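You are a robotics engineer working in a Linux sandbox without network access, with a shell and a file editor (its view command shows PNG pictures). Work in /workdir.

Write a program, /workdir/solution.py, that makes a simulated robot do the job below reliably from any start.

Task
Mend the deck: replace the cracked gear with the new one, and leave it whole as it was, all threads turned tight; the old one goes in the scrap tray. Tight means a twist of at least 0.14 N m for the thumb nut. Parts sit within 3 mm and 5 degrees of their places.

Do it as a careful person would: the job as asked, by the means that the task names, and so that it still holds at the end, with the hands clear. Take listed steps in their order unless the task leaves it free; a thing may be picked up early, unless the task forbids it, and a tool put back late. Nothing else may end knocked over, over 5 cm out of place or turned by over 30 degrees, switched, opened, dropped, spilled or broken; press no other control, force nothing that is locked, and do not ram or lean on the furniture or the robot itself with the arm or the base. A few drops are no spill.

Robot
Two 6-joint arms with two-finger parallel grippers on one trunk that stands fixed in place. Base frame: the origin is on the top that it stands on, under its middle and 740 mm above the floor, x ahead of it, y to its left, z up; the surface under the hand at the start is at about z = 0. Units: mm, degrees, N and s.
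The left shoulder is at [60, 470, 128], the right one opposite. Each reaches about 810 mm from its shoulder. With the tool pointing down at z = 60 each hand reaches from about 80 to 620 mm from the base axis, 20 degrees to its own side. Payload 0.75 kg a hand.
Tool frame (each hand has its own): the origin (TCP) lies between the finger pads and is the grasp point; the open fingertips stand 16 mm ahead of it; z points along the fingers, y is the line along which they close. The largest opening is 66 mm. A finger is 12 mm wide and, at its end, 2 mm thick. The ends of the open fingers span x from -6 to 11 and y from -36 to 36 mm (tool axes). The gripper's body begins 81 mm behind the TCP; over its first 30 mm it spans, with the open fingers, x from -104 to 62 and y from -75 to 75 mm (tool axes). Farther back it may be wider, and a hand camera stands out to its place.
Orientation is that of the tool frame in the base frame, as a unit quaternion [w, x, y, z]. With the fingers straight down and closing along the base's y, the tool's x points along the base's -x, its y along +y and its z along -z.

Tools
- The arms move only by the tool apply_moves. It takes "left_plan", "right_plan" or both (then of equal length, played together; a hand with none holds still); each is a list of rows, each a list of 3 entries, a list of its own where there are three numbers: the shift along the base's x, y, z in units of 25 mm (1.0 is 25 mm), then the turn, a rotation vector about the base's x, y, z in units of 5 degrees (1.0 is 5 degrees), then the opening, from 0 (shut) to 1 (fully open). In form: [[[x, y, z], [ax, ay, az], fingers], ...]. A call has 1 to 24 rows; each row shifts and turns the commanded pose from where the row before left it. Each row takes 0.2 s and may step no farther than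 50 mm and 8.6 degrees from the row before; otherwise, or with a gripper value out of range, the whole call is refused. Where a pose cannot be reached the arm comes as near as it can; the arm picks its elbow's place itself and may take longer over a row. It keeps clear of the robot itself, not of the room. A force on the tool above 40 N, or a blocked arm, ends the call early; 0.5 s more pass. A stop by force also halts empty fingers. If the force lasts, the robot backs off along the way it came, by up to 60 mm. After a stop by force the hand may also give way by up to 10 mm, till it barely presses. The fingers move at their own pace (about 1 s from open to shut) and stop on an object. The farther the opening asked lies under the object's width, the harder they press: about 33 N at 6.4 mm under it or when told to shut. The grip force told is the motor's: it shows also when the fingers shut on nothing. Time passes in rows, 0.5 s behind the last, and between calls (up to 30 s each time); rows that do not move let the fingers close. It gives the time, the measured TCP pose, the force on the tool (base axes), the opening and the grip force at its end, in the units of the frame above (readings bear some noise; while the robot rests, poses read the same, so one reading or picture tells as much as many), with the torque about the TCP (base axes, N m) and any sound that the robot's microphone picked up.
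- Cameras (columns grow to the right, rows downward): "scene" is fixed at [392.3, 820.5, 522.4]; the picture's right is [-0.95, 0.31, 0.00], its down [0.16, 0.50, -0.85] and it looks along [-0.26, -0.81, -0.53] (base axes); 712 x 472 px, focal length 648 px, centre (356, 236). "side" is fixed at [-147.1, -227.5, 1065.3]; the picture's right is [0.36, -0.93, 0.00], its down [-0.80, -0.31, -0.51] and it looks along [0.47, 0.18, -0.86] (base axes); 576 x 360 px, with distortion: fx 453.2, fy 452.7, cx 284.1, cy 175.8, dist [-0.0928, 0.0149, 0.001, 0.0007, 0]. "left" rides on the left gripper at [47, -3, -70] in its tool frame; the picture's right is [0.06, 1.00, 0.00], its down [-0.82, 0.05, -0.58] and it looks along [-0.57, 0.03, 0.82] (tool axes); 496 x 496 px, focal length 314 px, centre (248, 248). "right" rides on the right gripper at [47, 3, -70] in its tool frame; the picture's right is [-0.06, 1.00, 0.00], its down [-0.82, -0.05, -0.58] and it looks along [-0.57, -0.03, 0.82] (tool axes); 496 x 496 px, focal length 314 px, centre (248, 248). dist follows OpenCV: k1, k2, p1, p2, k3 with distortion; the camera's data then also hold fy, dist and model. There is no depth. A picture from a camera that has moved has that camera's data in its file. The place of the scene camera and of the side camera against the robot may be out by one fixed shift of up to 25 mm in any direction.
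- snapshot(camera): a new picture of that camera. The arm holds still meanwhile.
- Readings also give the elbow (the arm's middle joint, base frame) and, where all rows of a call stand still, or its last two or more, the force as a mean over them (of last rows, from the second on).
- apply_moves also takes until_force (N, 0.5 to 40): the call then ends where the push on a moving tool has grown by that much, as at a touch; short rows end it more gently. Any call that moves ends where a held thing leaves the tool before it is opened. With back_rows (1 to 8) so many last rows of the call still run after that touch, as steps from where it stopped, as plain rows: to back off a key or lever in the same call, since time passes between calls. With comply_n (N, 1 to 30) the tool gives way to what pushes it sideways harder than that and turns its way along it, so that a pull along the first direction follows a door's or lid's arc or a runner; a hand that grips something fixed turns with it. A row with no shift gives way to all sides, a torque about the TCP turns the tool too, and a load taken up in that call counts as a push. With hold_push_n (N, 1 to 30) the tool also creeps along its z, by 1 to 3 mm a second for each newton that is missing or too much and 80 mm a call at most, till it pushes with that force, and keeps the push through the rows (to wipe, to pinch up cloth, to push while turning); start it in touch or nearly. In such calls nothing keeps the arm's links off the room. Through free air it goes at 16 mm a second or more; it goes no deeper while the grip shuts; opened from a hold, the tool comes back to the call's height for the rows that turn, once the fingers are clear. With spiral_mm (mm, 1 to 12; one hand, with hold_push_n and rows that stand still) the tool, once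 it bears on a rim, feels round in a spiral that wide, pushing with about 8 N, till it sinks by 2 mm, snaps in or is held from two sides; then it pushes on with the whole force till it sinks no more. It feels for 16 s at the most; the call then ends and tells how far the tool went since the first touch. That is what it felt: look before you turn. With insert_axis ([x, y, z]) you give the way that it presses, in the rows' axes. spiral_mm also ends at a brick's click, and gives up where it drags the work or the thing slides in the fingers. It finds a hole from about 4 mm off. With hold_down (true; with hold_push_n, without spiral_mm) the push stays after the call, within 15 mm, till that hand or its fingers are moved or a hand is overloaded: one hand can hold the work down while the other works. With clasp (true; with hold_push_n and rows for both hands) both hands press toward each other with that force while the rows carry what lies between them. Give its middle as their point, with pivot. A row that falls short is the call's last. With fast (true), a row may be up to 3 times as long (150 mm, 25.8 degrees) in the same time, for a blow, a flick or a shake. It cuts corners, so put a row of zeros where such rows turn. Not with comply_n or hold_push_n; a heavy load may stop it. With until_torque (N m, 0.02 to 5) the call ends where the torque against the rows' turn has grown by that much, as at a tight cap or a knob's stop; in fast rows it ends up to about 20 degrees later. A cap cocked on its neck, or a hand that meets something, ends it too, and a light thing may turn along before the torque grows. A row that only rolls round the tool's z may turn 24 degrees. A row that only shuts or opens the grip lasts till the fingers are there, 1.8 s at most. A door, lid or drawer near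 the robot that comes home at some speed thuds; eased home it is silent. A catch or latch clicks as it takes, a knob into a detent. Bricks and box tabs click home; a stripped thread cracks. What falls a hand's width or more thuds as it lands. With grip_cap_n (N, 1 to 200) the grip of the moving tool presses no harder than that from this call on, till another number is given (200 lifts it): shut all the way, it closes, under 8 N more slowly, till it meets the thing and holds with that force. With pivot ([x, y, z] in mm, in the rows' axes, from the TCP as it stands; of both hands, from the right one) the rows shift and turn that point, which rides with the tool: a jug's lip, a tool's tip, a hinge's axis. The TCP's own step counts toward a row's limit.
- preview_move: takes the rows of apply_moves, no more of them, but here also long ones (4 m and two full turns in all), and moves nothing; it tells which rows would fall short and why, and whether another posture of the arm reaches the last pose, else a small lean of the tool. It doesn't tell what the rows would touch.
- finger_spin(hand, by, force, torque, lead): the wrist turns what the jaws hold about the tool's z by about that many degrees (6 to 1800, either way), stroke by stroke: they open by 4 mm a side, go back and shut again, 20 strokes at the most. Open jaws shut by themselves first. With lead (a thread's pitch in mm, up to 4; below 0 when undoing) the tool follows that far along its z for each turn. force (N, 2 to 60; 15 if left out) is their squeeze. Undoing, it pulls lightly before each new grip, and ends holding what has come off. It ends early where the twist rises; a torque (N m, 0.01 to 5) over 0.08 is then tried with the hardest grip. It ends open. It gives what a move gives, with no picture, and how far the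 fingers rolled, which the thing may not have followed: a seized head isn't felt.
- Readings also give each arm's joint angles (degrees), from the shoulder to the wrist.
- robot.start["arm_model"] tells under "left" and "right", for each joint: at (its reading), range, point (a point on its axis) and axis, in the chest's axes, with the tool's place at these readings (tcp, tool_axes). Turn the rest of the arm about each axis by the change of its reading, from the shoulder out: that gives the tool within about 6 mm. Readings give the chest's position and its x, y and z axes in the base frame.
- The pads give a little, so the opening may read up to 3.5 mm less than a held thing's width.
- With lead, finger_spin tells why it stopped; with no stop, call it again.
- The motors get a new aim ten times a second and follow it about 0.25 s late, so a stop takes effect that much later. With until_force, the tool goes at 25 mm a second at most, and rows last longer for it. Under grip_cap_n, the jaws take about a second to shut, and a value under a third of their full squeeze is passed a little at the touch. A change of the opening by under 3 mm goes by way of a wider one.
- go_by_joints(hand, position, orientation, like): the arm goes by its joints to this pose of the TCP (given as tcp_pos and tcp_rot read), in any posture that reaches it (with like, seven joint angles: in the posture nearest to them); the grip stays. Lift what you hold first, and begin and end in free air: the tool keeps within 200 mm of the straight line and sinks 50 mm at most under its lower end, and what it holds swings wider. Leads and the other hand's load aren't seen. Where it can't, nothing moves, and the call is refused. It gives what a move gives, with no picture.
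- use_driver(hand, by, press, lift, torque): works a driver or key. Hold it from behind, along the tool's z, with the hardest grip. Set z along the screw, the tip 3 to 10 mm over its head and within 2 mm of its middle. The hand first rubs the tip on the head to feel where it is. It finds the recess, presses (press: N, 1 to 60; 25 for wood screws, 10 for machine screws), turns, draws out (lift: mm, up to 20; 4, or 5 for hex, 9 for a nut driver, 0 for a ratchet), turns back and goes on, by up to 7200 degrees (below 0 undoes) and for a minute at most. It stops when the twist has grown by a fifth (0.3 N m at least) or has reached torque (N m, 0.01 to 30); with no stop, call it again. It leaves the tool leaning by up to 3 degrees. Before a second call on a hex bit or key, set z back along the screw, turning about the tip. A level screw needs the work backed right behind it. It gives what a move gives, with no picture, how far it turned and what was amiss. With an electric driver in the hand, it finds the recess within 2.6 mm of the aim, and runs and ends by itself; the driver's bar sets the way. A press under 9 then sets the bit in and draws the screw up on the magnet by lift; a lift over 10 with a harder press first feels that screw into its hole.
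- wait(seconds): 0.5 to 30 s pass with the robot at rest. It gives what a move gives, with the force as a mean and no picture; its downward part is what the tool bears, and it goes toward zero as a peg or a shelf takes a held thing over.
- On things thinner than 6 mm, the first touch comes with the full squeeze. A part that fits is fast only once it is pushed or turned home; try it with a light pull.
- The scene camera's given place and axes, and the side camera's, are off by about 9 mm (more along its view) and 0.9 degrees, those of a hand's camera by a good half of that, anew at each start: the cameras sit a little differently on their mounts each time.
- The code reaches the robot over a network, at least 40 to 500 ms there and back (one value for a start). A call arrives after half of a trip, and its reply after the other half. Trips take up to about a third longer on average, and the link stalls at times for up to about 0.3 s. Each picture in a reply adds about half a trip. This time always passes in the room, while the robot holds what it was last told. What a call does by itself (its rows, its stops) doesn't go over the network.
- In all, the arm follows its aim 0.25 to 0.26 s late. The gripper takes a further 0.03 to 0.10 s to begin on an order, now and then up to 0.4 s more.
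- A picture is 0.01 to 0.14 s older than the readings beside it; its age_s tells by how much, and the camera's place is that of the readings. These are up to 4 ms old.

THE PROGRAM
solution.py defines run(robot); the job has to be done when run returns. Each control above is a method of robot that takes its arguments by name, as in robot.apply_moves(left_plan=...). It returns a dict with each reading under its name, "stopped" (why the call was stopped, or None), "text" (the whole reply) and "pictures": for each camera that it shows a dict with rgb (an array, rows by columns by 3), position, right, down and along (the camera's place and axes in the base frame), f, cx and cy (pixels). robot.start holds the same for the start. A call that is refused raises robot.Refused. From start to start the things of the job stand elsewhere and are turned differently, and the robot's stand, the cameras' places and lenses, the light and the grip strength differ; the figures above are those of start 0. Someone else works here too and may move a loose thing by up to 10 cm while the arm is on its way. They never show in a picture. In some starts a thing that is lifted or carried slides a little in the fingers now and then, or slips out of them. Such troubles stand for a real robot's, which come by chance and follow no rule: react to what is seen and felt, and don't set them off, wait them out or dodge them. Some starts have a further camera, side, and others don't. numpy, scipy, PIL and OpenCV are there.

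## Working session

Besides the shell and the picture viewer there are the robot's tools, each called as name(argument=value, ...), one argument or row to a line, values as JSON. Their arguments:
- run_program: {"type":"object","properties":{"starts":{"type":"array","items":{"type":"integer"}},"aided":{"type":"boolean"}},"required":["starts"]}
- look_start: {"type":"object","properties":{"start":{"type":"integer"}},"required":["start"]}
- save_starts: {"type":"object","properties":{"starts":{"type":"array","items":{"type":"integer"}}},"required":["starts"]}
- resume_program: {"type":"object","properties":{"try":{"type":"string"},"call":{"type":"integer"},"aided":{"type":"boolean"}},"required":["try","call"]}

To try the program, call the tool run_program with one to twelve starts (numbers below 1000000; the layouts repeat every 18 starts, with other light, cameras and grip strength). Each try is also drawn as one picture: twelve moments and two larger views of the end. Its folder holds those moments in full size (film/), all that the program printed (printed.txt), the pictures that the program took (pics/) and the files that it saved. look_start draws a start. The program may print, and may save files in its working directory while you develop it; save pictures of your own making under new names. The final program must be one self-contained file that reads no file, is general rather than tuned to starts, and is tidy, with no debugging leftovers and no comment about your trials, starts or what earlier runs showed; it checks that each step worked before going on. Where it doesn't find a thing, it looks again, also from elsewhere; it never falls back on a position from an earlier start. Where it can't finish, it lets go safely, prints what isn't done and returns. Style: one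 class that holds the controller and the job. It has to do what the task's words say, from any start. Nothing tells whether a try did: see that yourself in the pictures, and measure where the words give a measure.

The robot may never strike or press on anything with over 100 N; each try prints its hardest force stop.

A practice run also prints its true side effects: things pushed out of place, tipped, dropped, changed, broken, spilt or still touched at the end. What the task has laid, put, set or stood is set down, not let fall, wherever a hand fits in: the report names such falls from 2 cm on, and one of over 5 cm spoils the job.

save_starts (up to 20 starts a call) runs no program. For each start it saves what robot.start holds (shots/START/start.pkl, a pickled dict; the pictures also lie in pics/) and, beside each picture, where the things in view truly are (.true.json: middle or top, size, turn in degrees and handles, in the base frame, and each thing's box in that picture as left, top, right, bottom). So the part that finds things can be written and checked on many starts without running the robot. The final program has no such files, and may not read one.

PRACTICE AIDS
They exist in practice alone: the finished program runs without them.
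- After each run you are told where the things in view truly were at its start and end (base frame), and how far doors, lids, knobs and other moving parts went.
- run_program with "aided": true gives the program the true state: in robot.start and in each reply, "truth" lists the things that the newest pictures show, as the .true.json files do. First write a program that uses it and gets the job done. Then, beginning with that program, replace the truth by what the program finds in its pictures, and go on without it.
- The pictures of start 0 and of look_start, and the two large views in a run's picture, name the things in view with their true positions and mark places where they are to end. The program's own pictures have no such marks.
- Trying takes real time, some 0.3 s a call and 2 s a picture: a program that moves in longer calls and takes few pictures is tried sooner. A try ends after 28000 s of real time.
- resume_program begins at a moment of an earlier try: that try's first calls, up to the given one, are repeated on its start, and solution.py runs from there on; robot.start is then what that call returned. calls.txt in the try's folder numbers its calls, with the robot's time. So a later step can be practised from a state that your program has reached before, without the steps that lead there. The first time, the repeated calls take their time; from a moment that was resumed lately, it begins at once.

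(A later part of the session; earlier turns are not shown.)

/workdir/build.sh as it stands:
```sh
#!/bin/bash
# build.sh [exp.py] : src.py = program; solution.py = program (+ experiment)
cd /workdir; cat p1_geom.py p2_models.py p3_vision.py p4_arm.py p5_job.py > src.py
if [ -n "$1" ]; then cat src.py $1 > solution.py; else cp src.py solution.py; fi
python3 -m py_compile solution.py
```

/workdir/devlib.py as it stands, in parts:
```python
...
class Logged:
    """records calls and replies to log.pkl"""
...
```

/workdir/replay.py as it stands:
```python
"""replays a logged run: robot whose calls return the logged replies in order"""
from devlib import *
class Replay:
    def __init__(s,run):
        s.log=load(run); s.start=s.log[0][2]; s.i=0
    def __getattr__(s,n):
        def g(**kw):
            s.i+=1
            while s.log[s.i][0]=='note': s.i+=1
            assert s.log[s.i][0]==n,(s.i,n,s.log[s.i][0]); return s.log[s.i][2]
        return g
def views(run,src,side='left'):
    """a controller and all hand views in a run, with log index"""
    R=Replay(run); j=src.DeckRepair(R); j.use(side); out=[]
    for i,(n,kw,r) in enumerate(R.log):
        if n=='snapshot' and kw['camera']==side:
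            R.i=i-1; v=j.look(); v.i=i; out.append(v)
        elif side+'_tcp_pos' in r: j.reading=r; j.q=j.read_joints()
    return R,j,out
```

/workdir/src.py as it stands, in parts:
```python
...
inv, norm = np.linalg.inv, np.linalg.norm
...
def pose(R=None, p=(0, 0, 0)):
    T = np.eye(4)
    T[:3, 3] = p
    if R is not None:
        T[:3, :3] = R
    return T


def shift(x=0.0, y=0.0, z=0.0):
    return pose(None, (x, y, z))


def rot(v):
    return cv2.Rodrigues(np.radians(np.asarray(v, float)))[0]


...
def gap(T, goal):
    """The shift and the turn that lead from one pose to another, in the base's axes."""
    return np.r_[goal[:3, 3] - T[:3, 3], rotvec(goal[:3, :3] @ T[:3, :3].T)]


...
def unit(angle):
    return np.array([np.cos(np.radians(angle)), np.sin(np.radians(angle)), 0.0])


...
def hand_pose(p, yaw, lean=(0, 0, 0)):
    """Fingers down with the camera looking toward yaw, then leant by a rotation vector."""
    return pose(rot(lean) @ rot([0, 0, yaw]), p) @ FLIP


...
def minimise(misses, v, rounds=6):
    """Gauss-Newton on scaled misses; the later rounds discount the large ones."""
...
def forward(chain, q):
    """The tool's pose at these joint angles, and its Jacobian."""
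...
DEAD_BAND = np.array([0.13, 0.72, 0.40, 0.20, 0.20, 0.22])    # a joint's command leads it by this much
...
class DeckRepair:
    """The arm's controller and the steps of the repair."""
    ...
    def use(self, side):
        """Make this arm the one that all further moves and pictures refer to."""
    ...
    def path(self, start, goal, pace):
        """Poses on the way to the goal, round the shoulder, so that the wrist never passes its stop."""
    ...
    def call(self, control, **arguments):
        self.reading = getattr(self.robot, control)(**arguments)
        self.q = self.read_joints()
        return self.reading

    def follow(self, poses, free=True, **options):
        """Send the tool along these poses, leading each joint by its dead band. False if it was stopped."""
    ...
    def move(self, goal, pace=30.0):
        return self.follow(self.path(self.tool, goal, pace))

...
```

run_program(
  starts=[4],
  aided=true,
)

```text
start 4: the program ran to its end; ended at 100 s after 72 calls; force stops 0; side effects: none; picture: runs/007_start4/film.png
truly, at the start (base frame, mm): tape deck middle [262.0, 115.0, 34.0], turned -84.0 degrees; reel hub middle [276.0, 138.0, 41.0], turned -84.0 degrees; reel hub middle [281.0, 96.0, 41.0], turned -84.0 degrees; gear middle [380.0, -28.0, 8.0], turned -33.0 degrees; gear bridge middle [249.0, 113.0, 55.0], turned -84.0 degrees; thumb nut middle [243.0, 165.0, 65.0], turned -84.0 degrees; thumb nut middle [254.0, 62.0, 65.0], turned -84.0 degrees; cracked gear middle [249.0, 113.0, 41.0], turned -84.0 degrees; scrap tray top [251.0, -90.0, 4.0], turned -57.0 degrees; scrap tray middle [251.0, -90.0, 10.0], turned -57.0 degrees; leaflet middle [544.0, 139.0, 133.0], turned -91.0 degrees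; top frame middle [296.0, -315.0, 13.0], turned -92.0 degrees
truly, at the end (base frame, mm): tape deck middle [262.0, 115.0, 34.0], turned -84.0 degrees; reel hub middle [276.0, 138.0, 41.0], turned -84.0 degrees; reel hub middle [281.0, 96.0, 41.0], turned -84.0 degrees; gear middle [380.0, -28.0, 8.0], turned -33.0 degrees; gear bridge middle [249.0, 113.0, 55.0], turned -84.0 degrees; thumb nut middle [243.0, 165.0, 65.0], turned -84.0 degrees; thumb nut middle [254.0, 62.0, 65.0], turned -84.0 degrees; cracked gear middle [249.0, 113.0, 41.0], turned -84.0 degrees; scrap tray top [251.0, -90.0, 4.0], turned -57.0 degrees; scrap tray middle [251.0, -90.0, 10.0], turned -57.0 degrees; leaflet middle [544.0, 139.0, 133.0], turned -91.0 degrees; switch board middle [296.0, -435.0, 6.0], turned -87.0 degrees; keypad case middle [296.0, -560.0, 13.0], turned -90.0 degrees; top frame middle [296.0, -315.0, 13.0], turned -92.0 degrees; leaflet middle [565.0, -455.0, 133.0], turned -90.0 degrees
  0.84] q [ 0.98  1.82 -0.44  1.17  0.75  0.8 ] diff [-0.14 -0.98 -0.4  -0.33  0.09  0.04]
62.0 cmd [ 0.74  0.74 -0.74  0.74  0.74  0.74] q [ 0.7   1.77 -0.4   1.16  0.74  0.58] diff [ 0.04 -1.03 -0.34 -0.42  0.    0.16]
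63.2 cmd [ 0.64  0.64 -0.64  0.64  0.64  0.64] q [ 0.66  1.58 -0.16  0.98  0.29  0.19] diff [-0.02 -0.94 -0.48 -0.34  0.35  0.45]
64.6    wait q [ 0.64  1.51 -0.06  0.97  0.2   0.19]
66.1    wait q [ 0.63  1.48 -0.02  0.97  0.17  0.19]
67.3 cmd [-0.36 -0.36  0.36 -0.36 -0.36 -0.36] q [-0.32  0.71  0.48 -0.01 -0.42 -0.42] diff [-0.04 -1.07 -0.12 -0.35  0.06  0.06]
68.7    wait q [-0.29  0.64  0.56 -0.09 -0.46 -0.48]
70.2    wait q [-0.3   0.63  0.58 -0.09 -0.44 -0.48]
71.6    wait q [-0.31  0.56  0.66 -0.1  -0.45 -0.48]
73.1    wait q [-0.32  0.51  0.72 -0.1  -0.49 -0.48]
74.3 cmd [ 0.14  1.34 -0.74  0.24  0.24  0.24] q [-0.13  1.27  0.34  0.2  -0.12 -0.39] diff [ 0.27  0.07 -1.08  0.04  0.36  0.63]
75.7    wait q [-0.14  1.41  0.18  0.26 -0.12 -0.39]
77.2    wait q [-0.13  1.44  0.11  0.27 -0.1  -0.39]
78.7    wait q [-0.13  1.43  0.09  0.28 -0.14 -0.39]
80.1    wait q [-0.12  1.48  0.04  0.28 -0.14 -0.39]
81.3 cmd [ 0.14  1.34 -0.74  0.24  0.24  0.24] q [-0.14  1.51 -0.    0.32 -0.11 -0.4 ] diff [ 0.28 -0.17 -0.74 -0.08  0.35  0.64]
82.5 cmd [ 0.14  1.34 -0.74  0.24  0.24  0.24] q [-0.13  1.5  -0.02  0.32 -0.12 -0.4 ] diff [ 0.27 -0.16 -0.72 -0.08  0.36  0.64]
83.7 cmd [ 0.14  1.34 -0.74  0.24  0.24  0.24] q [-0.13  1.53 -0.06  0.32 -0.09 -0.4 ] diff [ 0.27 -0.19 -0.68 -0.08  0.33  0.64]
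84.8 cmd [ 0.14  1.34 -0.74  0.24  0.24  0.24] q [-0.12  1.52 -0.07  0.33 -0.09 -0.4 ] diff [ 0.26 -0.18 -0.67 -0.09  0.33  0.64]
86.0 cmd [ 0.14  1.34 -0.74  0.24  0.24  0.24] q [-0.12  1.53 -0.08  0.33 -0.1  -0.4 ] diff [ 0.26 -0.19 -0.66 -0.09  0.34  0.64]
87.8 cmd [ 0.44  1.64 -1.04  0.54  0.54  0.54] q [ 0.3   1.54 -0.18  0.43  0.09  0.  ] diff [ 0.14  0.1  -0.86  0.11  0.45  0.54]
89.2    wait q [ 0.31  1.54 -0.2   0.43  0.09  0.  ]
90.7    wait q [ 0.32  1.56 -0.22  0.42  0.09  0.01]
92.5 cmd [ 0.74  1.94 -1.34  0.84  0.84  0.84] q [ 0.46  2.01 -0.65  0.79  0.8   0.52] diff [ 0.28 -0.07 -0.69  0.05  0.04  0.32]
93.9    wait q [ 0.48  2.01 -0.69  0.8   0.8   0.52]
95.4    wait q [ 0.49  2.04 -0.74  0.8   0.81  0.53]
97.2 cmd [ 1.04  2.24 -1.64  1.14  1.14  1.14] q [ 0.85  2.25 -0.81  0.88  0.9   0.79] diff [ 0.19 -0.01 -0.83  0.26  0.24  0.35]
98.6    wait q [ 0.85  2.28 -0.87  0.88  0.92  0.79]
100.1    wait q [ 0.86  2.28 -0.89  0.89  0.91  0.79]
```

```bash
cd /workdir && head -52 runs/007*/printed.txt
```

```text
11.8 cmd [ 2.  2. -2.  2.  2.  2.] q [ 2.1   2.   -1.11  1.72  1.7   1.5 ] diff [-0.1   0.   -0.89  0.28  0.3   0.5 ]
13.2    wait q [ 2.09  2.02 -1.18  1.78  1.79  1.59]
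14.7    wait q [ 2.09  2.02 -1.21  1.78  1.79  1.59]
16.1    wait q [ 2.1   2.04 -1.27  1.78  1.81  1.6 ]
17.6    wait q [ 2.07  2.04 -1.27  1.8   1.79  1.59]
18.8 cmd [ 2.06  2.06 -2.06  2.06  2.06  2.06] q [ 2.08  2.07 -1.32  1.78  1.89  1.71] diff [-0.02 -0.01 -0.74  0.28  0.17  0.35]
20.0 cmd [ 2.12  2.12 -2.12  2.12  2.12  2.12] q [ 2.07  2.09 -1.37  1.81  1.9   1.7 ] diff [ 0.05  0.03 -0.75  0.31  0.22  0.42]
21.2 cmd [ 2.18  2.18 -2.18  2.18  2.18  2.18] q [ 2.27  2.14 -1.41  1.91  2.    2.23] diff [-0.09  0.04 -0.77  0.27  0.18 -0.05]
22.3 cmd [ 2.24  2.24 -2.24  2.24  2.24  2.24] q [ 2.41  2.3  -1.47  1.88  2.02  2.4 ] diff [-0.17 -0.06 -0.77  0.36  0.22 -0.16]
23.5 cmd [ 2.3  2.3 -2.3  2.3  2.3  2.3] q [ 2.41  2.3  -1.5   1.88  2.01  2.4 ] diff [-0.11 -0.   -0.8   0.42  0.29 -0.1 ]
24.7 cmd [ 2.36  2.36 -2.36  2.36  2.36  2.36] q [ 2.46  2.34 -1.58  1.9   2.07  2.41] diff [-0.1   0.02 -0.78  0.46  0.29 -0.05]
25.9 cmd [ 2.42  2.42 -2.42  2.42  2.42  2.42] q [ 2.47  2.33 -1.6   1.99  2.17  2.41] diff [-0.05  0.09 -0.82  0.43  0.25  0.01]
27.3 cmd [ 2.48  2.48 -2.48  2.48  2.48  2.48] q [ 2.58  2.5  -1.72  1.99  2.28  2.51] diff [-0.1  -0.02 -0.76  0.49  0.2  -0.03]
28.5 cmd [ 2.54  2.54 -2.54  2.54  2.54  2.54] q [ 2.56  2.51 -1.8   2.56  2.5   2.21] diff [-0.02  0.03 -0.74 -0.02  0.04  0.33]
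29.6 cmd [ 2.6  2.6 -2.6  2.6  2.6  2.6] q [ 2.55  2.51 -1.82  2.59  2.48  2.21] diff [ 0.05  0.09 -0.78  0.01  0.12  0.39]
30.8 cmd [ 2.66  2.66 -2.66  2.66  2.66  2.66] q [ 2.55  2.53 -1.87  2.59  2.51  2.21] diff [ 0.11  0.13 -0.79  0.07  0.15  0.45]
32.0 cmd [ 2.72  2.72 -2.72  2.72  2.72  2.72] q [ 2.55  2.53 -1.9   2.59  2.5   2.21] diff [ 0.17  0.19 -0.82  0.13  0.22  0.51]
33.1 cmd [ 2.78  2.78 -2.78  2.78  2.78  2.78] q [ 2.76  2.55 -1.91  2.6   2.52  2.41] diff [ 0.02  0.23 -0.87  0.18  0.26  0.37]
34.3 cmd [ 2.84  2.84 -2.84  2.84  2.84  2.84] q [ 2.84  2.78 -1.96  2.67  2.63  2.5 ] diff [-0.    0.06 -0.88  0.17  0.21  0.34]
35.8    wait q [ 2.84  2.78 -1.99  2.67  2.62  2.5 ]
37.2    wait q [ 2.85  2.8  -2.04  2.67  2.64  2.5 ]
38.4 cmd [ 2.74  2.74 -2.74  2.74  2.74  2.74] q [ 2.85  2.8  -2.05  2.67  2.64  2.5 ] diff [-0.11 -0.06 -0.69  0.07  0.1   0.24]
39.6 cmd [ 2.64  2.64 -2.64  2.64  2.64  2.64] q [ 2.84  2.81 -2.09  2.69  2.68  2.49] diff [-0.2  -0.17 -0.55 -0.05 -0.04  0.15]
40.7 cmd [ 2.54  2.54 -2.54  2.54  2.54  2.54] q [ 2.81  2.82 -2.11  2.73  2.6   2.41] diff [-0.27 -0.28 -0.43 -0.19 -0.06  0.13]
41.9 cmd [ 2.44  2.44 -2.44  2.44  2.44  2.44] q [ 2.57  2.81 -2.09  2.7   2.62  2.2 ] diff [-0.13 -0.37 -0.35 -0.26 -0.18  0.24]
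43.2 cmd [ 2.34  2.34 -2.34  2.34  2.34  2.34] q [ 2.38  2.83 -2.12  2.39  2.46  2.17] diff [-0.04 -0.49 -0.22 -0.05 -0.12  0.17]
44.4 cmd [ 2.24  2.24 -2.24  2.24  2.24  2.24] q [ 2.4   2.81 -2.07  2.2   2.3   2.2 ] diff [-0.16 -0.57 -0.17  0.04 -0.06  0.04]
45.5 cmd [ 2.14  2.14 -2.14  2.14  2.14  2.14] q [ 2.39  2.8  -2.03  2.2   2.27  2.19] diff [-0.25 -0.66 -0.11 -0.06 -0.13 -0.05]
46.7 cmd [ 2.04  2.04 -2.04  2.04  2.04  2.04] q [ 2.16  2.8  -1.61  2.19  1.88  1.91] diff [-0.12 -0.76 -0.43 -0.15  0.16  0.13]
47.8 cmd [ 1.94  1.94 -1.94  1.94  1.94  1.94] q [ 2.09  2.72 -1.43  2.1   1.66  1.79] diff [-0.15 -0.78 -0.51 -0.16  0.28  0.15]
49.0 cmd [ 1.84  1.84 -1.84  1.84  1.84  1.84] q [ 2.    2.71 -1.42  2.1   1.67  1.7 ] diff [-0.16 -0.87 -0.42 -0.26  0.17  0.14]
50.2 cmd [ 1.74  1.74 -1.74  1.74  1.74  1.74] q [ 1.72  2.71 -1.39  2.09  1.68  1.47] diff [ 0.02 -0.97 -0.35 -0.35  0.06  0.27]
51.4 cmd [ 1.64  1.64 -1.64  1.64  1.64  1.64] q [ 1.71  2.69 -1.38  2.09  1.7   1.47] diff [-0.07 -1.05 -0.26 -0.45 -0.06  0.17]
52.6 cmd [ 1.54  1.54 -1.54  1.54  1.54  1.54] q [ 1.64  2.34 -0.93  1.89  1.11  1.4 ] diff [-0.1  -0.8  -0.61 -0.35  0.43  0.14]
53.7 cmd [ 1.44  1.44 -1.44  1.44  1.44  1.44] q [ 1.43  2.31 -0.89  1.88  1.1   1.29] diff [ 0.01 -0.87 -0.55 -0.44  0.34  0.15]
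54.9 cmd [ 1.34  1.34 -1.34  1.34  1.34  1.34] q [ 1.42  2.29 -0.85  1.4   1.13  1.19] diff [-0.08 -0.95 -0.49 -0.06  0.21  0.15]
56.0 cmd [ 1.24  1.24 -1.24  1.24  1.24  1.24] q [ 1.41  2.25 -0.8   1.4   1.12  1.19] diff [-0.17 -1.01 -0.44 -0.16  0.12  0.05]
57.2 cmd [ 1.14  1.14 -1.14  1.14  1.14  1.14] q [ 1.26  2.22 -0.81  1.39  1.1   1.  ] diff [-0.12 -1.08 -0.33 -0.25  0.04  0.14]
58.4 cmd [ 1.04  1.04 -1.04  1.04  1.04  1.04] q [ 1.19  1.86 -0.51  1.19  0.8   0.97] diff [-0.15 -0.82 -0.53 -0.15  0.24  0.07]
59.6 cmd [ 0.94  0.94 -0.94  0.94  0.94  0.94] q [ 1.01  1.85 -0.49  1.19  0.79  0.81] diff [-0.07 -0.91 -0.45 -0.25  0.15  0.13]
60.8 cmd [ 0.84  0.84 -0.84  0.84  0.84  0.84] q [ 0.98  1.82 -0.44  1.17  0.75  0.8 ] diff [-0.14 -0.98 -0.4  -0.33  0.09  0.04]
62.0 cmd [ 0.74  0.74 -0.74  0.74  0.74  0.74] q [ 0.7   1.77 -0.4   1.16  0.74  0.58] diff [ 0.04 -1.03 -0.34 -0.42  0.    0.16]
63.2 cmd [ 0.64  0.64 -0.64  0.64  0.64  0.64] q [ 0.66  1.58 -0.16  0.98  0.29  0.19] diff [-0.02 -0.94 -0.48 -0.34  0.35  0.45]
64.6    wait q [ 0.64  1.51 -0.06  0.97  0.2   0.19]
66.1    wait q [ 0.63  1.48 -0.02  0.97  0.17  0.19]
67.3 cmd [-0.36 -0.36  0.36 -0.36 -0.36 -0.36] q [-0.32  0.71  0.48 -0.01 -0.42 -0.42] diff [-0.04 -1.07 -0.12 -0.35  0.06  0.06]
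68.7    wait q [-0.29  0.64  0.56 -0.09 -0.46 -0.48]
70.2    wait q [-0.3   0.63  0.58 -0.09 -0.44 -0.48]
71.6    wait q [-0.31  0.56  0.66 -0.1  -0.45 -0.48]
73.1    wait q [-0.32  0.51  0.72 -0.1  -0.49 -0.48]
74.3 cmd [ 0.14  1.34 -0.74  0.24  0.24  0.24] q [-0.13  1.27  0.34  0.2  -0.12 -0.39] diff [ 0.27  0.07 -1.08  0.04  0.36  0.63]
75.7    wait q [-0.14  1.41  0.18  0.26 -0.12 -0.39]
```

```bash
cd /workdir && cat > exp2.py <<'EOF'

import sys,time,pickle; sys.path.insert(0,'/workdir')
from devlib import Logged
def run(robot):
    robot=Logged(robot); j=DeckRepair(robot)
    j.use('right'); j.move(hand_pose([270,-440,300],0))
    j.use('left'); j.move(hand_pose([240,150,130],-60)); j.call('wait',seconds=1)
    def rows(steps,tail=1):
        plan=[[(np.array(s[:3])/25).tolist(),(np.array(s[3:])/5).tolist(),1.0] for s in steps]+[[[0,0,0],[0,0,0],1.0]]*tail
        j.call('apply_moves',left_plan=plan)
    up=np.array([0,0,1,0,0,0.]); t=np.r_[unit(30),0,0,0]
    for name in ('plain','hop','diag','fasthop'):
        rng=np.random.default_rng(0); E=[]
        for k in range(7):
            goal=hand_pose([240,150,120]+rng.normal(size=3)*[6,6,2],-60); out=[]
            rows([gap(j.tool,goal)/2]*2)
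            for i in range(6):
                e=gap(j.tool,goal)*.8
                if name=='plain': rows([e])
                if name=='hop': rows([e+8*up,0*up,-4*up,-4*up])
                if name=='fasthop': rows([e+8*up,0*up,-8*up])
                if name=='diag': rows([e+8*up+5*t,0*up,-5*t,-4*up,-4*up])
                m=gap(j.tool,goal); out.append('%.1f/%.1f/%.1f'%(norm(m[:2]),m[2],norm(m[3:]))); E.append(norm(m[:2]))
            print(name,out)
        print(name,np.sqrt(np.mean(np.reshape(E,(-1,6))**2,0)))
EOF
./build.sh exp2.py
```

```text
(no output)
```

run_program(
  starts=[4],
  aided=true,
)

```text
start 4: the program ran to its end; ended at 361 s after 199 calls; force stops 0; side effects: none; picture: runs/008_start4/film.png
truly, at the start (base frame, mm): tape deck middle [262.0, 115.0, 34.0], turned -84.0 degrees; reel hub middle [276.0, 138.0, 41.0], turned -84.0 degrees; reel hub middle [281.0, 96.0, 41.0], turned -84.0 degrees; gear middle [380.0, -28.0, 8.0], turned -33.0 degrees; gear bridge middle [249.0, 113.0, 55.0], turned -84.0 degrees; thumb nut middle [243.0, 165.0, 65.0], turned -84.0 degrees; thumb nut middle [254.0, 62.0, 65.0], turned -84.0 degrees; cracked gear middle [249.0, 113.0, 41.0], turned -84.0 degrees; scrap tray top [251.0, -90.0, 4.0], turned -57.0 degrees; scrap tray middle [251.0, -90.0, 10.0], turned -57.0 degrees; leaflet middle [544.0, 139.0, 133.0], turned -91.0 degrees; top frame middle [296.0, -315.0, 13.0], turned -92.0 degrees
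truly, at the end (base frame, mm): tape deck middle [262.0, 115.0, 34.0], turned -84.0 degrees; reel hub middle [276.0, 138.0, 41.0], turned -84.0 degrees; reel hub middle [281.0, 96.0, 41.0], turned -84.0 degrees; gear middle [380.0, -28.0, 8.0], turned -33.0 degrees; gear bridge middle [249.0, 113.0, 55.0], turned -84.0 degrees; thumb nut middle [243.0, 165.0, 65.0], turned -84.0 degrees; thumb nut middle [254.0, 62.0, 65.0], turned -84.0 degrees; cracked gear middle [249.0, 113.0, 41.0], turned -84.0 degrees; scrap tray top [251.0, -90.0, 4.0], turned -57.0 degrees; scrap tray middle [251.0, -90.0, 10.0], turned -57.0 degrees; leaflet middle [544.0, 139.0, 133.0], turned -91.0 degrees; switch board middle [296.0, -435.0, 6.0], turned -87.0 degrees; keypad case middle [296.0, -560.0, 13.0], turned -90.0 degrees; top frame middle [296.0, -315.0, 13.0], turned -92.0 degrees; leaflet middle [565.0, -455.0, 133.0], turned -90.0 degrees
, '0.3/-0.6/0.3', '0.1/-0.8/0.3']
plain ['0.4/-1.4/0.1', '0.1/-1.1/0.1', '0.8/-0.3/0.1', '1.6/-0.1/0.3', '1.6/0.0/0.3', '1.5/0.2/0.2']
plain ['0.7/2.4/0.6', '0.6/-1.7/0.1', '0.6/-1.6/0.2', '1.5/-1.5/0.2', '1.4/-1.4/0.2', '0.4/-1.2/0.4']
plain [0.96 0.83 0.81 1.23 1.44 1.1 ]
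hop ['2.9/-3.8/0.4', '1.4/0.1/0.3', '0.9/0.7/0.4', '0.7/0.4/0.4', '1.2/-0.3/0.3', '0.7/0.2/0.3']
hop ['0.2/-2.4/0.1', '1.9/-0.6/0.2', '0.4/1.4/0.1', '1.1/2.8/0.3', '0.3/-0.2/0.4', '0.4/1.1/0.2']
hop ['0.3/-2.0/0.4', '0.2/-3.5/0.3', '0.7/-2.3/0.5', '0.4/0.1/0.2', '0.2/0.8/0.2', '0.2/-0.1/0.1']
hop ['0.5/0.6/0.1', '0.2/0.0/0.2', '0.4/0.8/0.2', '0.6/-0.1/0.1', '0.6/-0.2/0.1', '0.4/0.2/0.1']
hop ['0.6/-3.3/0.4', '0.9/-1.8/0.2', '0.8/-1.7/0.2', '0.3/-1.8/0.4', '0.5/0.1/0.1', '0.6/0.2/0.1']
hop ['2.9/-4.2/0.4', '0.5/1.0/0.2', '0.3/-1.3/0.2', '0.7/-0.1/0.3', '0.4/0.3/0.3', '0.7/-0.0/0.2']
hop ['0.4/-2.4/0.3', '0.4/-2.8/0.3', '1.1/-2.4/0.6', '0.4/-0.3/0.1', '0.8/0.6/0.3', '0.3/0.5/0.2']
hop [1.59 0.99 0.72 0.64 0.64 0.5 ]
diag ['3.0/-3.4/0.7', '0.6/-0.6/0.2', '0.7/0.4/0.2', '0.0/-0.8/0.3', '1.4/2.0/0.2', '0.6/-1.2/0.1']
diag ['0.0/-0.5/0.1', '1.0/-0.3/0.5', '1.0/-0.2/0.1', '0.9/-0.0/0.1', '0.7/-0.1/0.1', '0.8/1.0/0.1']
diag ['1.2/2.5/0.1', '0.5/-2.3/0.3', '0.7/-2.8/0.4', '1.0/-2.7/0.4', '0.8/-1.2/0.1', '0.9/-0.6/0.4']
diag ['1.3/-1.0/0.3', '0.5/1.4/0.4', '1.2/2.7/0.3', '1.5/-0.3/0.4', '1.0/1.7/0.3', '0.6/0.2/0.3']
diag ['1.9/-2.9/0.4', '0.5/-0.2/0.3', '0.6/-1.9/0.1', '0.4/-1.3/0.2', '0.4/-1.2/0.4', '0.3/-1.1/0.1']
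diag ['3.1/-3.4/0.5', '0.9/-0.8/0.2', '0.4/0.6/0.1', '1.0/-0.5/0.2', '1.4/0.0/0.2', '0.5/-0.0/0.2']
diag ['2.5/0.6/0.5', '0.8/0.3/0.2', '0.6/-2.1/0.2', '1.4/-2.6/0.6', '0.1/-1.6/0.3', '1.1/-1.1/0.3']
diag [2.12 0.72 0.77 0.99 0.94 0.72]
fasthop ['3.0/-3.4/0.6', '0.8/-1.2/0.1', '0.4/-0.9/0.2', '0.3/0.4/0.1', '0.2/-0.1/0.2', '1.1/0.3/0.6']
fasthop ['1.7/-1.2/0.1', '0.7/0.9/0.2', '1.0/0.5/0.2', '0.7/-0.7/0.2', '0.7/0.8/0.4', '0.5/1.2/0.2']
fasthop ['1.1/-1.6/0.5', '1.1/-2.6/0.3', '1.0/-0.9/0.4', '0.7/-1.1/0.3', '0.6/-0.9/0.4', '1.2/-0.6/0.1']
fasthop ['0.7/0.9/0.4', '1.1/0.8/0.1', '0.3/0.2/0.1', '0.4/0.3/0.0', '0.8/0.1/0.1', '0.6/-1.1/0.2']
fasthop ['0.3/-1.0/0.2', '0.2/-0.8/0.3', '1.0/-0.9/0.4', '1.0/-2.3/0.5', '0.8/-2.1/0.2', '0.4/0.2/0.3']
fasthop ['1.4/-0.9/0.2', '1.4/-1.0/0.2', '1.3/-0.7/0.2', '0.6/-0.2/0.1', '0.6/-0.0/0.1', '0.5/0.2/0.1']
fasthop ['0.1/-0.7/0.2', '0.8/-0.1/0.2', '0.6/-1.2/0.4', '0.5/-1.9/0.3', '0.6/-1.8/0.3', '0.7/-0.8/0.2']
fasthop [1.47 0.95 0.87 0.65 0.63 0.76]
```

```bash
cd /workdir
cat > exp2.py <<'EOF'

import sys,time,pickle; sys.path.insert(0,'/workdir')
from devlib import Logged
def run(robot):
    robot=Logged(robot); j=DeckRepair(robot)
    j.use('right'); j.move(hand_pose([270,-440,300],0))
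    j.use('left'); j.move(hand_pose([240,150,130],-60)); j.call('wait',seconds=2)
    qc=j.q+j.slack; q0=j.q.copy(); c0=qc.copy()
    def step(d,roll):
        nonlocal qc
        plan=[]
        for dd in (d+[0,0,0,0,0,roll],np.array([0,0,0,0,0,-roll])):
            s=gap(forward(j.chain,qc)[0],forward(j.chain,qc+dd)[0]); qc=qc+dd
            plan.append([(s[:3]/25).tolist(),(s[3:]/5).tolist(),1.0])
        j.call('apply_moves',left_plan=plan+[[[0,0,0],[0,0,0],1.0]])
        print('%.1f'%j.reading['time'],'cmd %.2f'%(qc-c0)[0],'diff',qc-c0-j.q+q0,gap(forward(j.chain,q0+qc-c0)[0],forward(j.chain,j.q)[0]))
    sg=np.array([1,1,-1,1,1,1.])
    for roll in (2,8):
        print('roll',roll)
        step(sg*2,roll)
        for k in range(14): step(sg*.06,roll)
        for k in range(24): step(-sg*.1,roll)
EOF
./build.sh exp2.py
```

```text
(no output)
```

run_program(
  starts=[4],
  aided=true,
)

```text
start 4: the program crashed; ended at 73 s after 43 calls; force stops 0; side effects: none; picture: runs/009_start4/film.png
truly, at the start (base frame, mm): tape deck middle [262.0, 115.0, 34.0], turned -84.0 degrees; reel hub middle [276.0, 138.0, 41.0], turned -84.0 degrees; reel hub middle [281.0, 96.0, 41.0], turned -84.0 degrees; gear middle [380.0, -28.0, 8.0], turned -33.0 degrees; gear bridge middle [249.0, 113.0, 55.0], turned -84.0 degrees; thumb nut middle [243.0, 165.0, 65.0], turned -84.0 degrees; thumb nut middle [254.0, 62.0, 65.0], turned -84.0 degrees; cracked gear middle [249.0, 113.0, 41.0], turned -84.0 degrees; scrap tray top [251.0, -90.0, 4.0], turned -57.0 degrees; scrap tray middle [251.0, -90.0, 10.0], turned -57.0 degrees; leaflet middle [544.0, 139.0, 133.0], turned -91.0 degrees; top frame middle [296.0, -315.0, 13.0], turned -92.0 degrees
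truly, at the end (base frame, mm): tape deck middle [262.0, 115.0, 34.0], turned -84.0 degrees; reel hub middle [276.0, 138.0, 41.0], turned -84.0 degrees; reel hub middle [281.0, 96.0, 41.0], turned -84.0 degrees; gear middle [380.0, -28.0, 8.0], turned -33.0 degrees; gear bridge middle [249.0, 113.0, 55.0], turned -84.0 degrees; thumb nut middle [243.0, 165.0, 65.0], turned -84.0 degrees; thumb nut middle [254.0, 62.0, 65.0], turned -84.0 degrees; cracked gear middle [249.0, 113.0, 41.0], turned -84.0 degrees; scrap tray top [251.0, -90.0, 4.0], turned -57.0 degrees; scrap tray middle [251.0, -90.0, 10.0], turned -57.0 degrees; leaflet middle [544.0, 139.0, 133.0], turned -91.0 degrees; switch board middle [296.0, -435.0, 6.0], turned -87.0 degrees; keypad case middle [296.0, -560.0, 13.0], turned -90.0 degrees; top frame middle [296.0, -315.0, 13.0], turned -92.0 degrees; leaflet middle [565.0, -455.0, 133.0], turned -90.0 degrees
 -0.74 -0.56 -0.09  0.13  0.32] [-2.32  1.7  -7.42  0.98  0.63 -0.44]
50.2 cmd 1.84 diff [-0.16 -0.82 -0.51 -0.06  0.16  0.02] [-2.12  1.44 -7.67  1.01  0.59 -0.16]
51.8 cmd 1.74 diff [-0.18 -0.89 -0.43 -0.06  0.13  0.14] [-2.1   1.1  -7.82  1.02  0.61 -0.29]
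53.4 cmd 1.64 diff [-0.22 -0.95 -0.38 -0.08  0.04  0.02] [-2.42  0.99 -7.9   1.11  0.67 -0.21]
55.0 cmd 1.54 diff [-0.12 -0.98 -0.35 -0.16  0.02  0.12] [-2.01  1.07 -7.91  1.08  0.75 -0.18]
56.5 cmd 1.44 diff [-0.16 -1.08 -0.25 -0.17 -0.1   0.31] [-2.26  0.89 -8.07  1.17  0.83 -0.41]
58.2 cmd 1.34 diff [-0.15 -1.11 -0.26 -0.25 -0.06  0.17] [-2.41  0.68 -8.34  1.15  0.89 -0.25]
59.8 cmd 1.24 diff [-0.25 -0.97 -0.47 -0.16  0.3   0.13] [-2.63  0.36 -8.52  0.93  0.67 -0.32]
61.4 cmd 1.14 diff [-0.11 -1.02 -0.43 -0.25  0.25  0.12] [-2.09  0.63 -8.63  0.95  0.78 -0.15]
63.0 cmd 1.04 diff [ 0.01 -1.03 -0.36 -0.33  0.11  0.28] [-1.65  0.91 -8.28  0.96  0.89 -0.15]
64.6 cmd 0.94 diff [-0.1  -1.1  -0.24 -0.18 -0.01  0.43] [-1.78  0.64 -8.17  1.09  0.8  -0.48]
66.1 cmd 0.84 diff [-0.1  -1.16 -0.19 -0.27 -0.09  0.33] [-2.08  0.56 -8.34  1.14  0.93 -0.34]
67.7 cmd 0.74 diff [-0.09 -0.93 -0.56 -0.18  0.39  0.23] [-1.85  0.92 -8.71  0.88  0.68 -0.25]
69.3 cmd 0.64 diff [-0.07 -0.98 -0.53 -0.3   0.34  0.31] [-2.11  0.8  -8.84  0.88  0.82 -0.28]
70.9 cmd 0.54 diff [-0.05 -1.04 -0.45 -0.27  0.26  0.3 ] [-1.82  0.8  -8.82  0.95  0.83 -0.25]
72.4 cmd 0.44 diff [ 0.02 -1.13 -0.35 -0.35  0.15  0.25] [-1.6   0.77 -8.88  0.99  0.94 -0.11]
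roll 8
Traceback (most recent call last):
  File "solution.py", line 569, in run
    step(sg*2,roll)
    ~~~~^^^^^^^^^^^
  File "solution.py", line 564, in step
    j.call('apply_moves',left_plan=plan+[[[0,0,0],[0,0,0],1.0]])
    ~~~~~~^^^^^^^^^^^^^^^^^^^^^^^^^^^^^^^^^^^^^^^^^^^^^^^^^^^^^^
  File "solution.py", line 410, in call
    self.reading = getattr(self.robot, control)(**arguments)
                   ~~~~~~~~~~~~~~~~~~~~~~~~~~~~^^^^^^^^^^^^^
  File "/workdir/devlib.py", line 42, in g
    r=f(**kw); s._add(n,kw,r); return r
Refused: row 1 steps farther than a row can; nothing moved
```

```bash
cd /workdir && cat > exp2.py <<'EOF'

import sys,time,pickle; sys.path.insert(0,'/workdir')
from devlib import Logged
DEAD_BAND[:]=[0.06,0.55,0.28,0.22,0.05,0.05]
def run(robot):
    robot=Logged(robot); j=DeckRepair(robot)
    j.use('right'); j.move(hand_pose([270,-440,300],0))
    j.use('left'); j.move(hand_pose([240,150,130],-60)); j.call('wait',seconds=1)
    for name in ('lead','leadhop'):
        rng=np.random.default_rng(0); E=[]; D=[]
        for k in range(7):
            goal=hand_pose([240,150,120]+rng.normal(size=3)*[6,6,2],-60); out=[]
            j.move(goal,12)
            for i in range(5):
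                T=j.tool; e=gap(T,goal)*.8; g=pose(rot(e[3:])@T[:3,:3],T[:3,3]+e[:3])
                if name=='lead': j.follow([g,g,g])
                if name=='leadhop': j.follow([shift(z=2)@g,shift(z=2)@g,shift(z=1)@g,g,g,g])
                m=gap(j.tool,goal); out.append('%.1f/%.1f/%.1f'%(norm(m[:2]),m[2],norm(m[3:]))); E.append(norm(m[:2]))
            T=j.tool; j.follow([shift(z=-z)@T for z in (1,2,3,4,4)]); d=gap(T,j.tool)[:3]; D.append(d)
            print(name,out,d)
        print(name,np.sqrt(np.mean(np.reshape(E,(-1,5))**2,0)),np.mean(D,0),np.std(D,0))
EOF
./build.sh exp2.py
```

```text
(no output)
```

run_program(
  starts=[4,7],
  aided=true,
)

```text
start 4: the program ran to its end; ended at 188 s after 101 calls; force stops 0; side effects: none; picture: runs/010_start4/film.png
truly, at the start (base frame, mm): tape deck middle [262.0, 115.0, 34.0], turned -84.0 degrees; reel hub middle [276.0, 138.0, 41.0], turned -84.0 degrees; reel hub middle [281.0, 96.0, 41.0], turned -84.0 degrees; gear middle [380.0, -28.0, 8.0], turned -33.0 degrees; gear bridge middle [249.0, 113.0, 55.0], turned -84.0 degrees; thumb nut middle [243.0, 165.0, 65.0], turned -84.0 degrees; thumb nut middle [254.0, 62.0, 65.0], turned -84.0 degrees; cracked gear middle [249.0, 113.0, 41.0], turned -84.0 degrees; scrap tray top [251.0, -90.0, 4.0], turned -57.0 degrees; scrap tray middle [251.0, -90.0, 10.0], turned -57.0 degrees; leaflet middle [544.0, 139.0, 133.0], turned -91.0 degrees; top frame middle [296.0, -315.0, 13.0], turned -92.0 degrees
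truly, at the end (base frame, mm): tape deck middle [262.0, 115.0, 34.0], turned -84.0 degrees; reel hub middle [276.0, 138.0, 41.0], turned -84.0 degrees; reel hub middle [281.0, 96.0, 41.0], turned -84.0 degrees; gear middle [380.0, -28.0, 8.0], turned -33.0 degrees; gear bridge middle [249.0, 113.0, 55.0], turned -84.0 degrees; thumb nut middle [243.0, 165.0, 65.0], turned -84.0 degrees; thumb nut middle [254.0, 62.0, 65.0], turned -84.0 degrees; cracked gear middle [249.0, 113.0, 41.0], turned -84.0 degrees; scrap tray top [251.0, -90.0, 4.0], turned -57.0 degrees; scrap tray middle [251.0, -90.0, 10.0], turned -57.0 degrees; leaflet middle [544.0, 139.0, 133.0], turned -91.0 degrees; switch board middle [296.0, -435.0, 6.0], turned -87.0 degrees; keypad case middle [296.0, -560.0, 13.0], turned -90.0 degrees; top frame middle [296.0, -315.0, 13.0], turned -92.0 degrees; leaflet middle [565.0, -455.0, 133.0], turned -90.0 degrees
lead ['1.6/2.4/0.5', '1.2/1.9/0.4', '1.2/1.4/0.3', '1.2/0.3/0.0', '1.0/-0.7/0.4'] [ 1.2   1.31 -2.59]
lead ['0.9/-0.3/0.2', '1.3/-1.1/0.2', '0.8/-1.3/0.2', '0.6/-0.9/0.1', '0.6/-0.5/0.2'] [-0.21 -0.07 -3.42]
lead ['0.6/1.3/0.3', '0.5/0.2/0.2', '0.6/-0.2/0.1', '0.6/0.2/0.2', '0.3/0.1/0.2'] [ 0.94 -0.14 -2.38]
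lead ['2.1/0.4/0.2', '0.9/-0.6/0.4', '1.4/-1.1/0.3', '1.4/-1.0/0.3', '0.7/-0.8/0.3'] [-0.13 -0.2  -3.92]
lead ['1.4/0.5/0.3', '1.6/0.4/0.3', '1.4/0.4/0.3', '1.0/0.3/0.3', '0.9/0.1/0.2'] [ 0.57 -0.93 -2.84]
lead ['0.7/-1.1/0.1', '0.9/-1.5/0.1', '2.7/-1.7/0.4', '2.2/-0.5/0.4', '0.5/0.0/0.3'] [-1.61  0.14 -4.7 ]
lead ['1.7/0.6/0.2', '1.1/0.5/0.7', '0.9/-0.2/0.3', '1.1/-0.5/0.3', '0.3/0.2/0.6'] [-1.2   0.87 -3.87]
lead [1.38 1.1  1.44 1.25 0.67] [-0.06  0.14 -3.39] [0.98 0.69 0.77]
leadhop ['1.2/0.7/0.6', '1.6/-0.0/0.1', '0.6/3.2/0.2', '2.9/3.1/1.0', '0.4/1.6/0.4'] [ 0.02 -0.08 -5.77]
leadhop ['0.8/-0.6/0.2', '1.0/0.1/0.1', '1.1/0.3/0.3', '1.4/1.1/0.3', '1.0/2.3/0.2'] [-0.97  1.73 -5.54]
leadhop ['1.8/3.0/0.4', '3.7/1.2/0.6', '1.8/0.9/0.4', '1.3/2.5/0.4', '0.6/2.5/0.2'] [-0.24  0.25 -4.97]
leadhop ['0.4/-0.8/0.3', '1.0/-1.2/0.2', '0.7/-0.1/0.4', '1.4/1.1/0.2', '1.7/1.4/0.6'] [-0.27  0.08 -3.79]
leadhop ['1.8/1.0/0.2', '2.9/1.2/0.4', '2.4/2.1/0.4', '3.3/2.2/0.6', '2.4/2.9/0.5'] [-0.7   1.33 -6.5 ]
leadhop ['1.9/-1.4/0.4', '1.2/0.4/0.4', '0.5/0.7/0.2', '0.4/1.0/0.3', '0.2/1.8/0.3'] [-0.27  0.28 -3.63]
leadhop ['1.3/1.2/0.3', '2.1/1.3/0.4', '1.7/1.0/0.3', '2.5/1.1/0.5', '2.3/1.9/0.6'] [-1.21  0.73 -5.55]
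leadhop [1.4  2.16 1.44 2.12 1.5 ] [-0.52  0.62 -5.11] [0.42 0.63 0.98]

start 7: the program ran to its end; ended at 161 s after 101 calls; force stops 0; side effects: none; picture: runs/010_start7/film.png
truly, at the start (base frame, mm): tape deck middle [234.0, 82.0, 34.0], turned -63.0 degrees; reel hub middle [239.0, 108.0, 41.0], turned -63.0 degrees; reel hub middle [258.0, 70.0, 41.0], turned -63.0 degrees; gear middle [400.0, 104.0, 8.0], turned 10.0 degrees; gear bridge middle [222.0, 76.0, 55.0], turned -63.0 degrees; thumb nut middle [198.0, 122.0, 65.0], turned -63.0 degrees; thumb nut middle [246.0, 29.0, 65.0], turned -63.0 degrees; cracked gear middle [222.0, 76.0, 41.0], turned -63.0 degrees; scrap tray top [277.0, 253.0, 4.0], turned 79.0 degrees; top frame middle [296.0, -215.0, 13.0], turned -92.0 degrees; scrap tray middle [277.0, 253.0, 10.0], turned 79.0 degrees; leaflet middle [565.0, 140.0, 133.0], turned -90.0 degrees; switch board middle [296.0, -335.0, 6.0], turned -87.0 degrees
truly, at the end (base frame, mm): tape deck middle [234.0, 82.0, 34.0], turned -63.0 degrees; reel hub middle [239.0, 108.0, 41.0], turned -63.0 degrees; reel hub middle [258.0, 70.0, 41.0], turned -63.0 degrees; gear middle [400.0, 104.0, 8.0], turned 10.0 degrees; gear bridge middle [222.0, 76.0, 55.0], turned -63.0 degrees; thumb nut middle [198.0, 122.0, 65.0], turned -63.0 degrees; thumb nut middle [246.0, 29.0, 65.0], turned -63.0 degrees; cracked gear middle [222.0, 76.0, 41.0], turned -63.0 degrees; scrap tray top [277.0, 253.0, 4.0], turned 79.0 degrees; scrap tray middle [277.0, 253.0, 10.0], turned 79.0 degrees; keypad case middle [296.0, -460.0, 13.0], turned -90.0 degrees; leaflet middle [565.0, 140.0, 133.0], turned -90.0 degrees; switch board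 middle [296.0, -335.0, 6.0], turned -87.0 degrees; top frame middle [296.0, -215.0, 13.0], turned -92.0 degrees; leaflet middle [565.0, -355.0, 133.0], turned -90.0 degrees
lead ['2.2/3.0/0.7', '1.1/1.1/0.3', '1.1/0.9/0.3', '1.3/-0.1/0.2', '0.3/-0.1/0.2'] [-0.33  0.61 -4.04]
lead ['1.1/0.7/0.3', '0.3/0.3/0.2', '0.8/0.3/0.2', '0.5/-1.5/0.3', '0.6/-1.0/0.3'] [ 0.05 -0.37 -3.34]
lead ['1.6/0.9/0.4', '1.5/0.7/0.4', '0.5/-0.6/0.1', '0.2/0.8/0.4', '1.2/0.4/0.2'] [ 0.01  0.87 -2.86]
lead ['0.7/0.5/0.3', '0.5/0.2/0.2', '0.4/0.2/0.2', '0.2/-0.4/0.2', '0.5/-0.5/0.1'] [ 0.29  0.12 -2.75]
lead ['0.8/1.2/0.3', '0.4/-0.9/0.1', '0.3/-0.4/0.3', '0.6/0.0/0.3', '1.5/0.1/0.3'] [ 0.1   0.11 -3.93]
lead ['0.2/0.4/0.1', '0.9/-1.0/0.1', '0.5/-1.0/0.3', '0.4/-1.2/0.3', '1.0/0.1/0.2'] [-0.37  0.64 -3.75]
lead ['0.2/0.1/0.2', '1.7/0.3/0.3', '1.4/0.3/0.5', '1.0/0.3/0.4', '0.8/0.2/0.3'] [ 1.55 -0.68 -3.08]
lead [1.19 1.06 0.81 0.71 0.94] [ 0.19  0.19 -3.39] [0.6  0.52 0.48]
leadhop ['0.5/-0.0/0.2', '1.0/0.3/0.2', '0.3/0.9/0.2', '0.9/0.8/0.2', '0.8/1.2/0.1'] [-0.22  0.05 -5.61]
leadhop ['0.9/0.4/0.2', '0.3/-0.4/0.3', '1.1/-0.2/0.2', '0.5/-0.3/0.1', '0.9/1.3/0.2'] [-0.2   0.42 -3.75]
leadhop ['1.7/1.3/0.1', '2.1/1.3/0.2', '2.3/1.2/0.5', '2.6/1.2/0.4', '1.3/1.5/0.3'] [-0.75  0.41 -5.02]
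leadhop ['0.9/-0.8/0.2', '0.7/0.7/0.2', '0.6/1.7/0.2', '0.8/1.1/0.5', '1.2/1.2/0.2'] [-0.34  0.86 -4.11]
leadhop ['2.0/1.4/0.7', '1.0/0.7/0.3', '0.7/0.8/0.1', '1.1/1.0/0.4', '1.0/1.2/0.2'] [-0.43  0.9  -4.79]
leadhop ['0.7/0.6/0.3', '1.7/0.5/0.3', '0.3/0.9/0.3', '0.3/1.8/0.5', '1.2/2.4/0.3'] [-0.22  0.73 -5.97]
leadhop ['0.8/1.7/0.4', '2.4/0.9/0.4', '1.0/0.5/0.2', '1.0/0.9/0.3', '1.1/0.3/0.3'] [ 0.43 -0.26 -3.05]
leadhop [1.18 1.5  1.1  1.23 1.07] [-0.25  0.44 -4.61] [0.33 0.4  0.96]
```

```bash
cd /workdir && cat runs/010*/printed.txt
```

```text
lead ['1.6/2.4/0.5', '1.2/1.9/0.4', '1.2/1.4/0.3', '1.2/0.3/0.0', '1.0/-0.7/0.4'] [ 1.2   1.31 -2.59]
lead ['0.9/-0.3/0.2', '1.3/-1.1/0.2', '0.8/-1.3/0.2', '0.6/-0.9/0.1', '0.6/-0.5/0.2'] [-0.21 -0.07 -3.42]
lead ['0.6/1.3/0.3', '0.5/0.2/0.2', '0.6/-0.2/0.1', '0.6/0.2/0.2', '0.3/0.1/0.2'] [ 0.94 -0.14 -2.38]
lead ['2.1/0.4/0.2', '0.9/-0.6/0.4', '1.4/-1.1/0.3', '1.4/-1.0/0.3', '0.7/-0.8/0.3'] [-0.13 -0.2  -3.92]
lead ['1.4/0.5/0.3', '1.6/0.4/0.3', '1.4/0.4/0.3', '1.0/0.3/0.3', '0.9/0.1/0.2'] [ 0.57 -0.93 -2.84]
lead ['0.7/-1.1/0.1', '0.9/-1.5/0.1', '2.7/-1.7/0.4', '2.2/-0.5/0.4', '0.5/0.0/0.3'] [-1.61  0.14 -4.7 ]
lead ['1.7/0.6/0.2', '1.1/0.5/0.7', '0.9/-0.2/0.3', '1.1/-0.5/0.3', '0.3/0.2/0.6'] [-1.2   0.87 -3.87]
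lead [1.38 1.1  1.44 1.25 0.67] [-0.06  0.14 -3.39] [0.98 0.69 0.77]
leadhop ['1.2/0.7/0.6', '1.6/-0.0/0.1', '0.6/3.2/0.2', '2.9/3.1/1.0', '0.4/1.6/0.4'] [ 0.02 -0.08 -5.77]
leadhop ['0.8/-0.6/0.2', '1.0/0.1/0.1', '1.1/0.3/0.3', '1.4/1.1/0.3', '1.0/2.3/0.2'] [-0.97  1.73 -5.54]
leadhop ['1.8/3.0/0.4', '3.7/1.2/0.6', '1.8/0.9/0.4', '1.3/2.5/0.4', '0.6/2.5/0.2'] [-0.24  0.25 -4.97]
leadhop ['0.4/-0.8/0.3', '1.0/-1.2/0.2', '0.7/-0.1/0.4', '1.4/1.1/0.2', '1.7/1.4/0.6'] [-0.27  0.08 -3.79]
leadhop ['1.8/1.0/0.2', '2.9/1.2/0.4', '2.4/2.1/0.4', '3.3/2.2/0.6', '2.4/2.9/0.5'] [-0.7   1.33 -6.5 ]
leadhop ['1.9/-1.4/0.4', '1.2/0.4/0.4', '0.5/0.7/0.2', '0.4/1.0/0.3', '0.2/1.8/0.3'] [-0.27  0.28 -3.63]
leadhop ['1.3/1.2/0.3', '2.1/1.3/0.4', '1.7/1.0/0.3', '2.5/1.1/0.5', '2.3/1.9/0.6'] [-1.21  0.73 -5.55]
leadhop [1.4  2.16 1.44 2.12 1.5 ] [-0.52  0.62 -5.11] [0.42 0.63 0.98]
lead ['2.2/3.0/0.7', '1.1/1.1/0.3', '1.1/0.9/0.3', '1.3/-0.1/0.2', '0.3/-0.1/0.2'] [-0.33  0.61 -4.04]
lead ['1.1/0.7/0.3', '0.3/0.3/0.2', '0.8/0.3/0.2', '0.5/-1.5/0.3', '0.6/-1.0/0.3'] [ 0.05 -0.37 -3.34]
lead ['1.6/0.9/0.4', '1.5/0.7/0.4', '0.5/-0.6/0.1', '0.2/0.8/0.4', '1.2/0.4/0.2'] [ 0.01  0.87 -2.86]
lead ['0.7/0.5/0.3', '0.5/0.2/0.2', '0.4/0.2/0.2', '0.2/-0.4/0.2', '0.5/-0.5/0.1'] [ 0.29  0.12 -2.75]
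lead ['0.8/1.2/0.3', '0.4/-0.9/0.1', '0.3/-0.4/0.3', '0.6/0.0/0.3', '1.5/0.1/0.3'] [ 0.1   0.11 -3.93]
lead ['0.2/0.4/0.1', '0.9/-1.0/0.1', '0.5/-1.0/0.3', '0.4/-1.2/0.3', '1.0/0.1/0.2'] [-0.37  0.64 -3.75]
lead ['0.2/0.1/0.2', '1.7/0.3/0.3', '1.4/0.3/0.5', '1.0/0.3/0.4', '0.8/0.2/0.3'] [ 1.55 -0.68 -3.08]
lead [1.19 1.06 0.81 0.71 0.94] [ 0.19  0.19 -3.39] [0.6  0.52 0.48]
leadhop ['0.5/-0.0/0.2', '1.0/0.3/0.2', '0.3/0.9/0.2', '0.9/0.8/0.2', '0.8/1.2/0.1'] [-0.22  0.05 -5.61]
leadhop ['0.9/0.4/0.2', '0.3/-0.4/0.3', '1.1/-0.2/0.2', '0.5/-0.3/0.1', '0.9/1.3/0.2'] [-0.2   0.42 -3.75]
leadhop ['1.7/1.3/0.1', '2.1/1.3/0.2', '2.3/1.2/0.5', '2.6/1.2/0.4', '1.3/1.5/0.3'] [-0.75  0.41 -5.02]
leadhop ['0.9/-0.8/0.2', '0.7/0.7/0.2', '0.6/1.7/0.2', '0.8/1.1/0.5', '1.2/1.2/0.2'] [-0.34  0.86 -4.11]
leadhop ['2.0/1.4/0.7', '1.0/0.7/0.3', '0.7/0.8/0.1', '1.1/1.0/0.4', '1.0/1.2/0.2'] [-0.43  0.9  -4.79]
leadhop ['0.7/0.6/0.3', '1.7/0.5/0.3', '0.3/0.9/0.3', '0.3/1.8/0.5', '1.2/2.4/0.3'] [-0.22  0.73 -5.97]
leadhop ['0.8/1.7/0.4', '2.4/0.9/0.4', '1.0/0.5/0.2', '1.0/0.9/0.3', '1.1/0.3/0.3'] [ 0.43 -0.26 -3.05]
leadhop [1.18 1.5  1.1  1.23 1.07] [-0.25  0.44 -4.61] [0.33 0.4  0.96]
```

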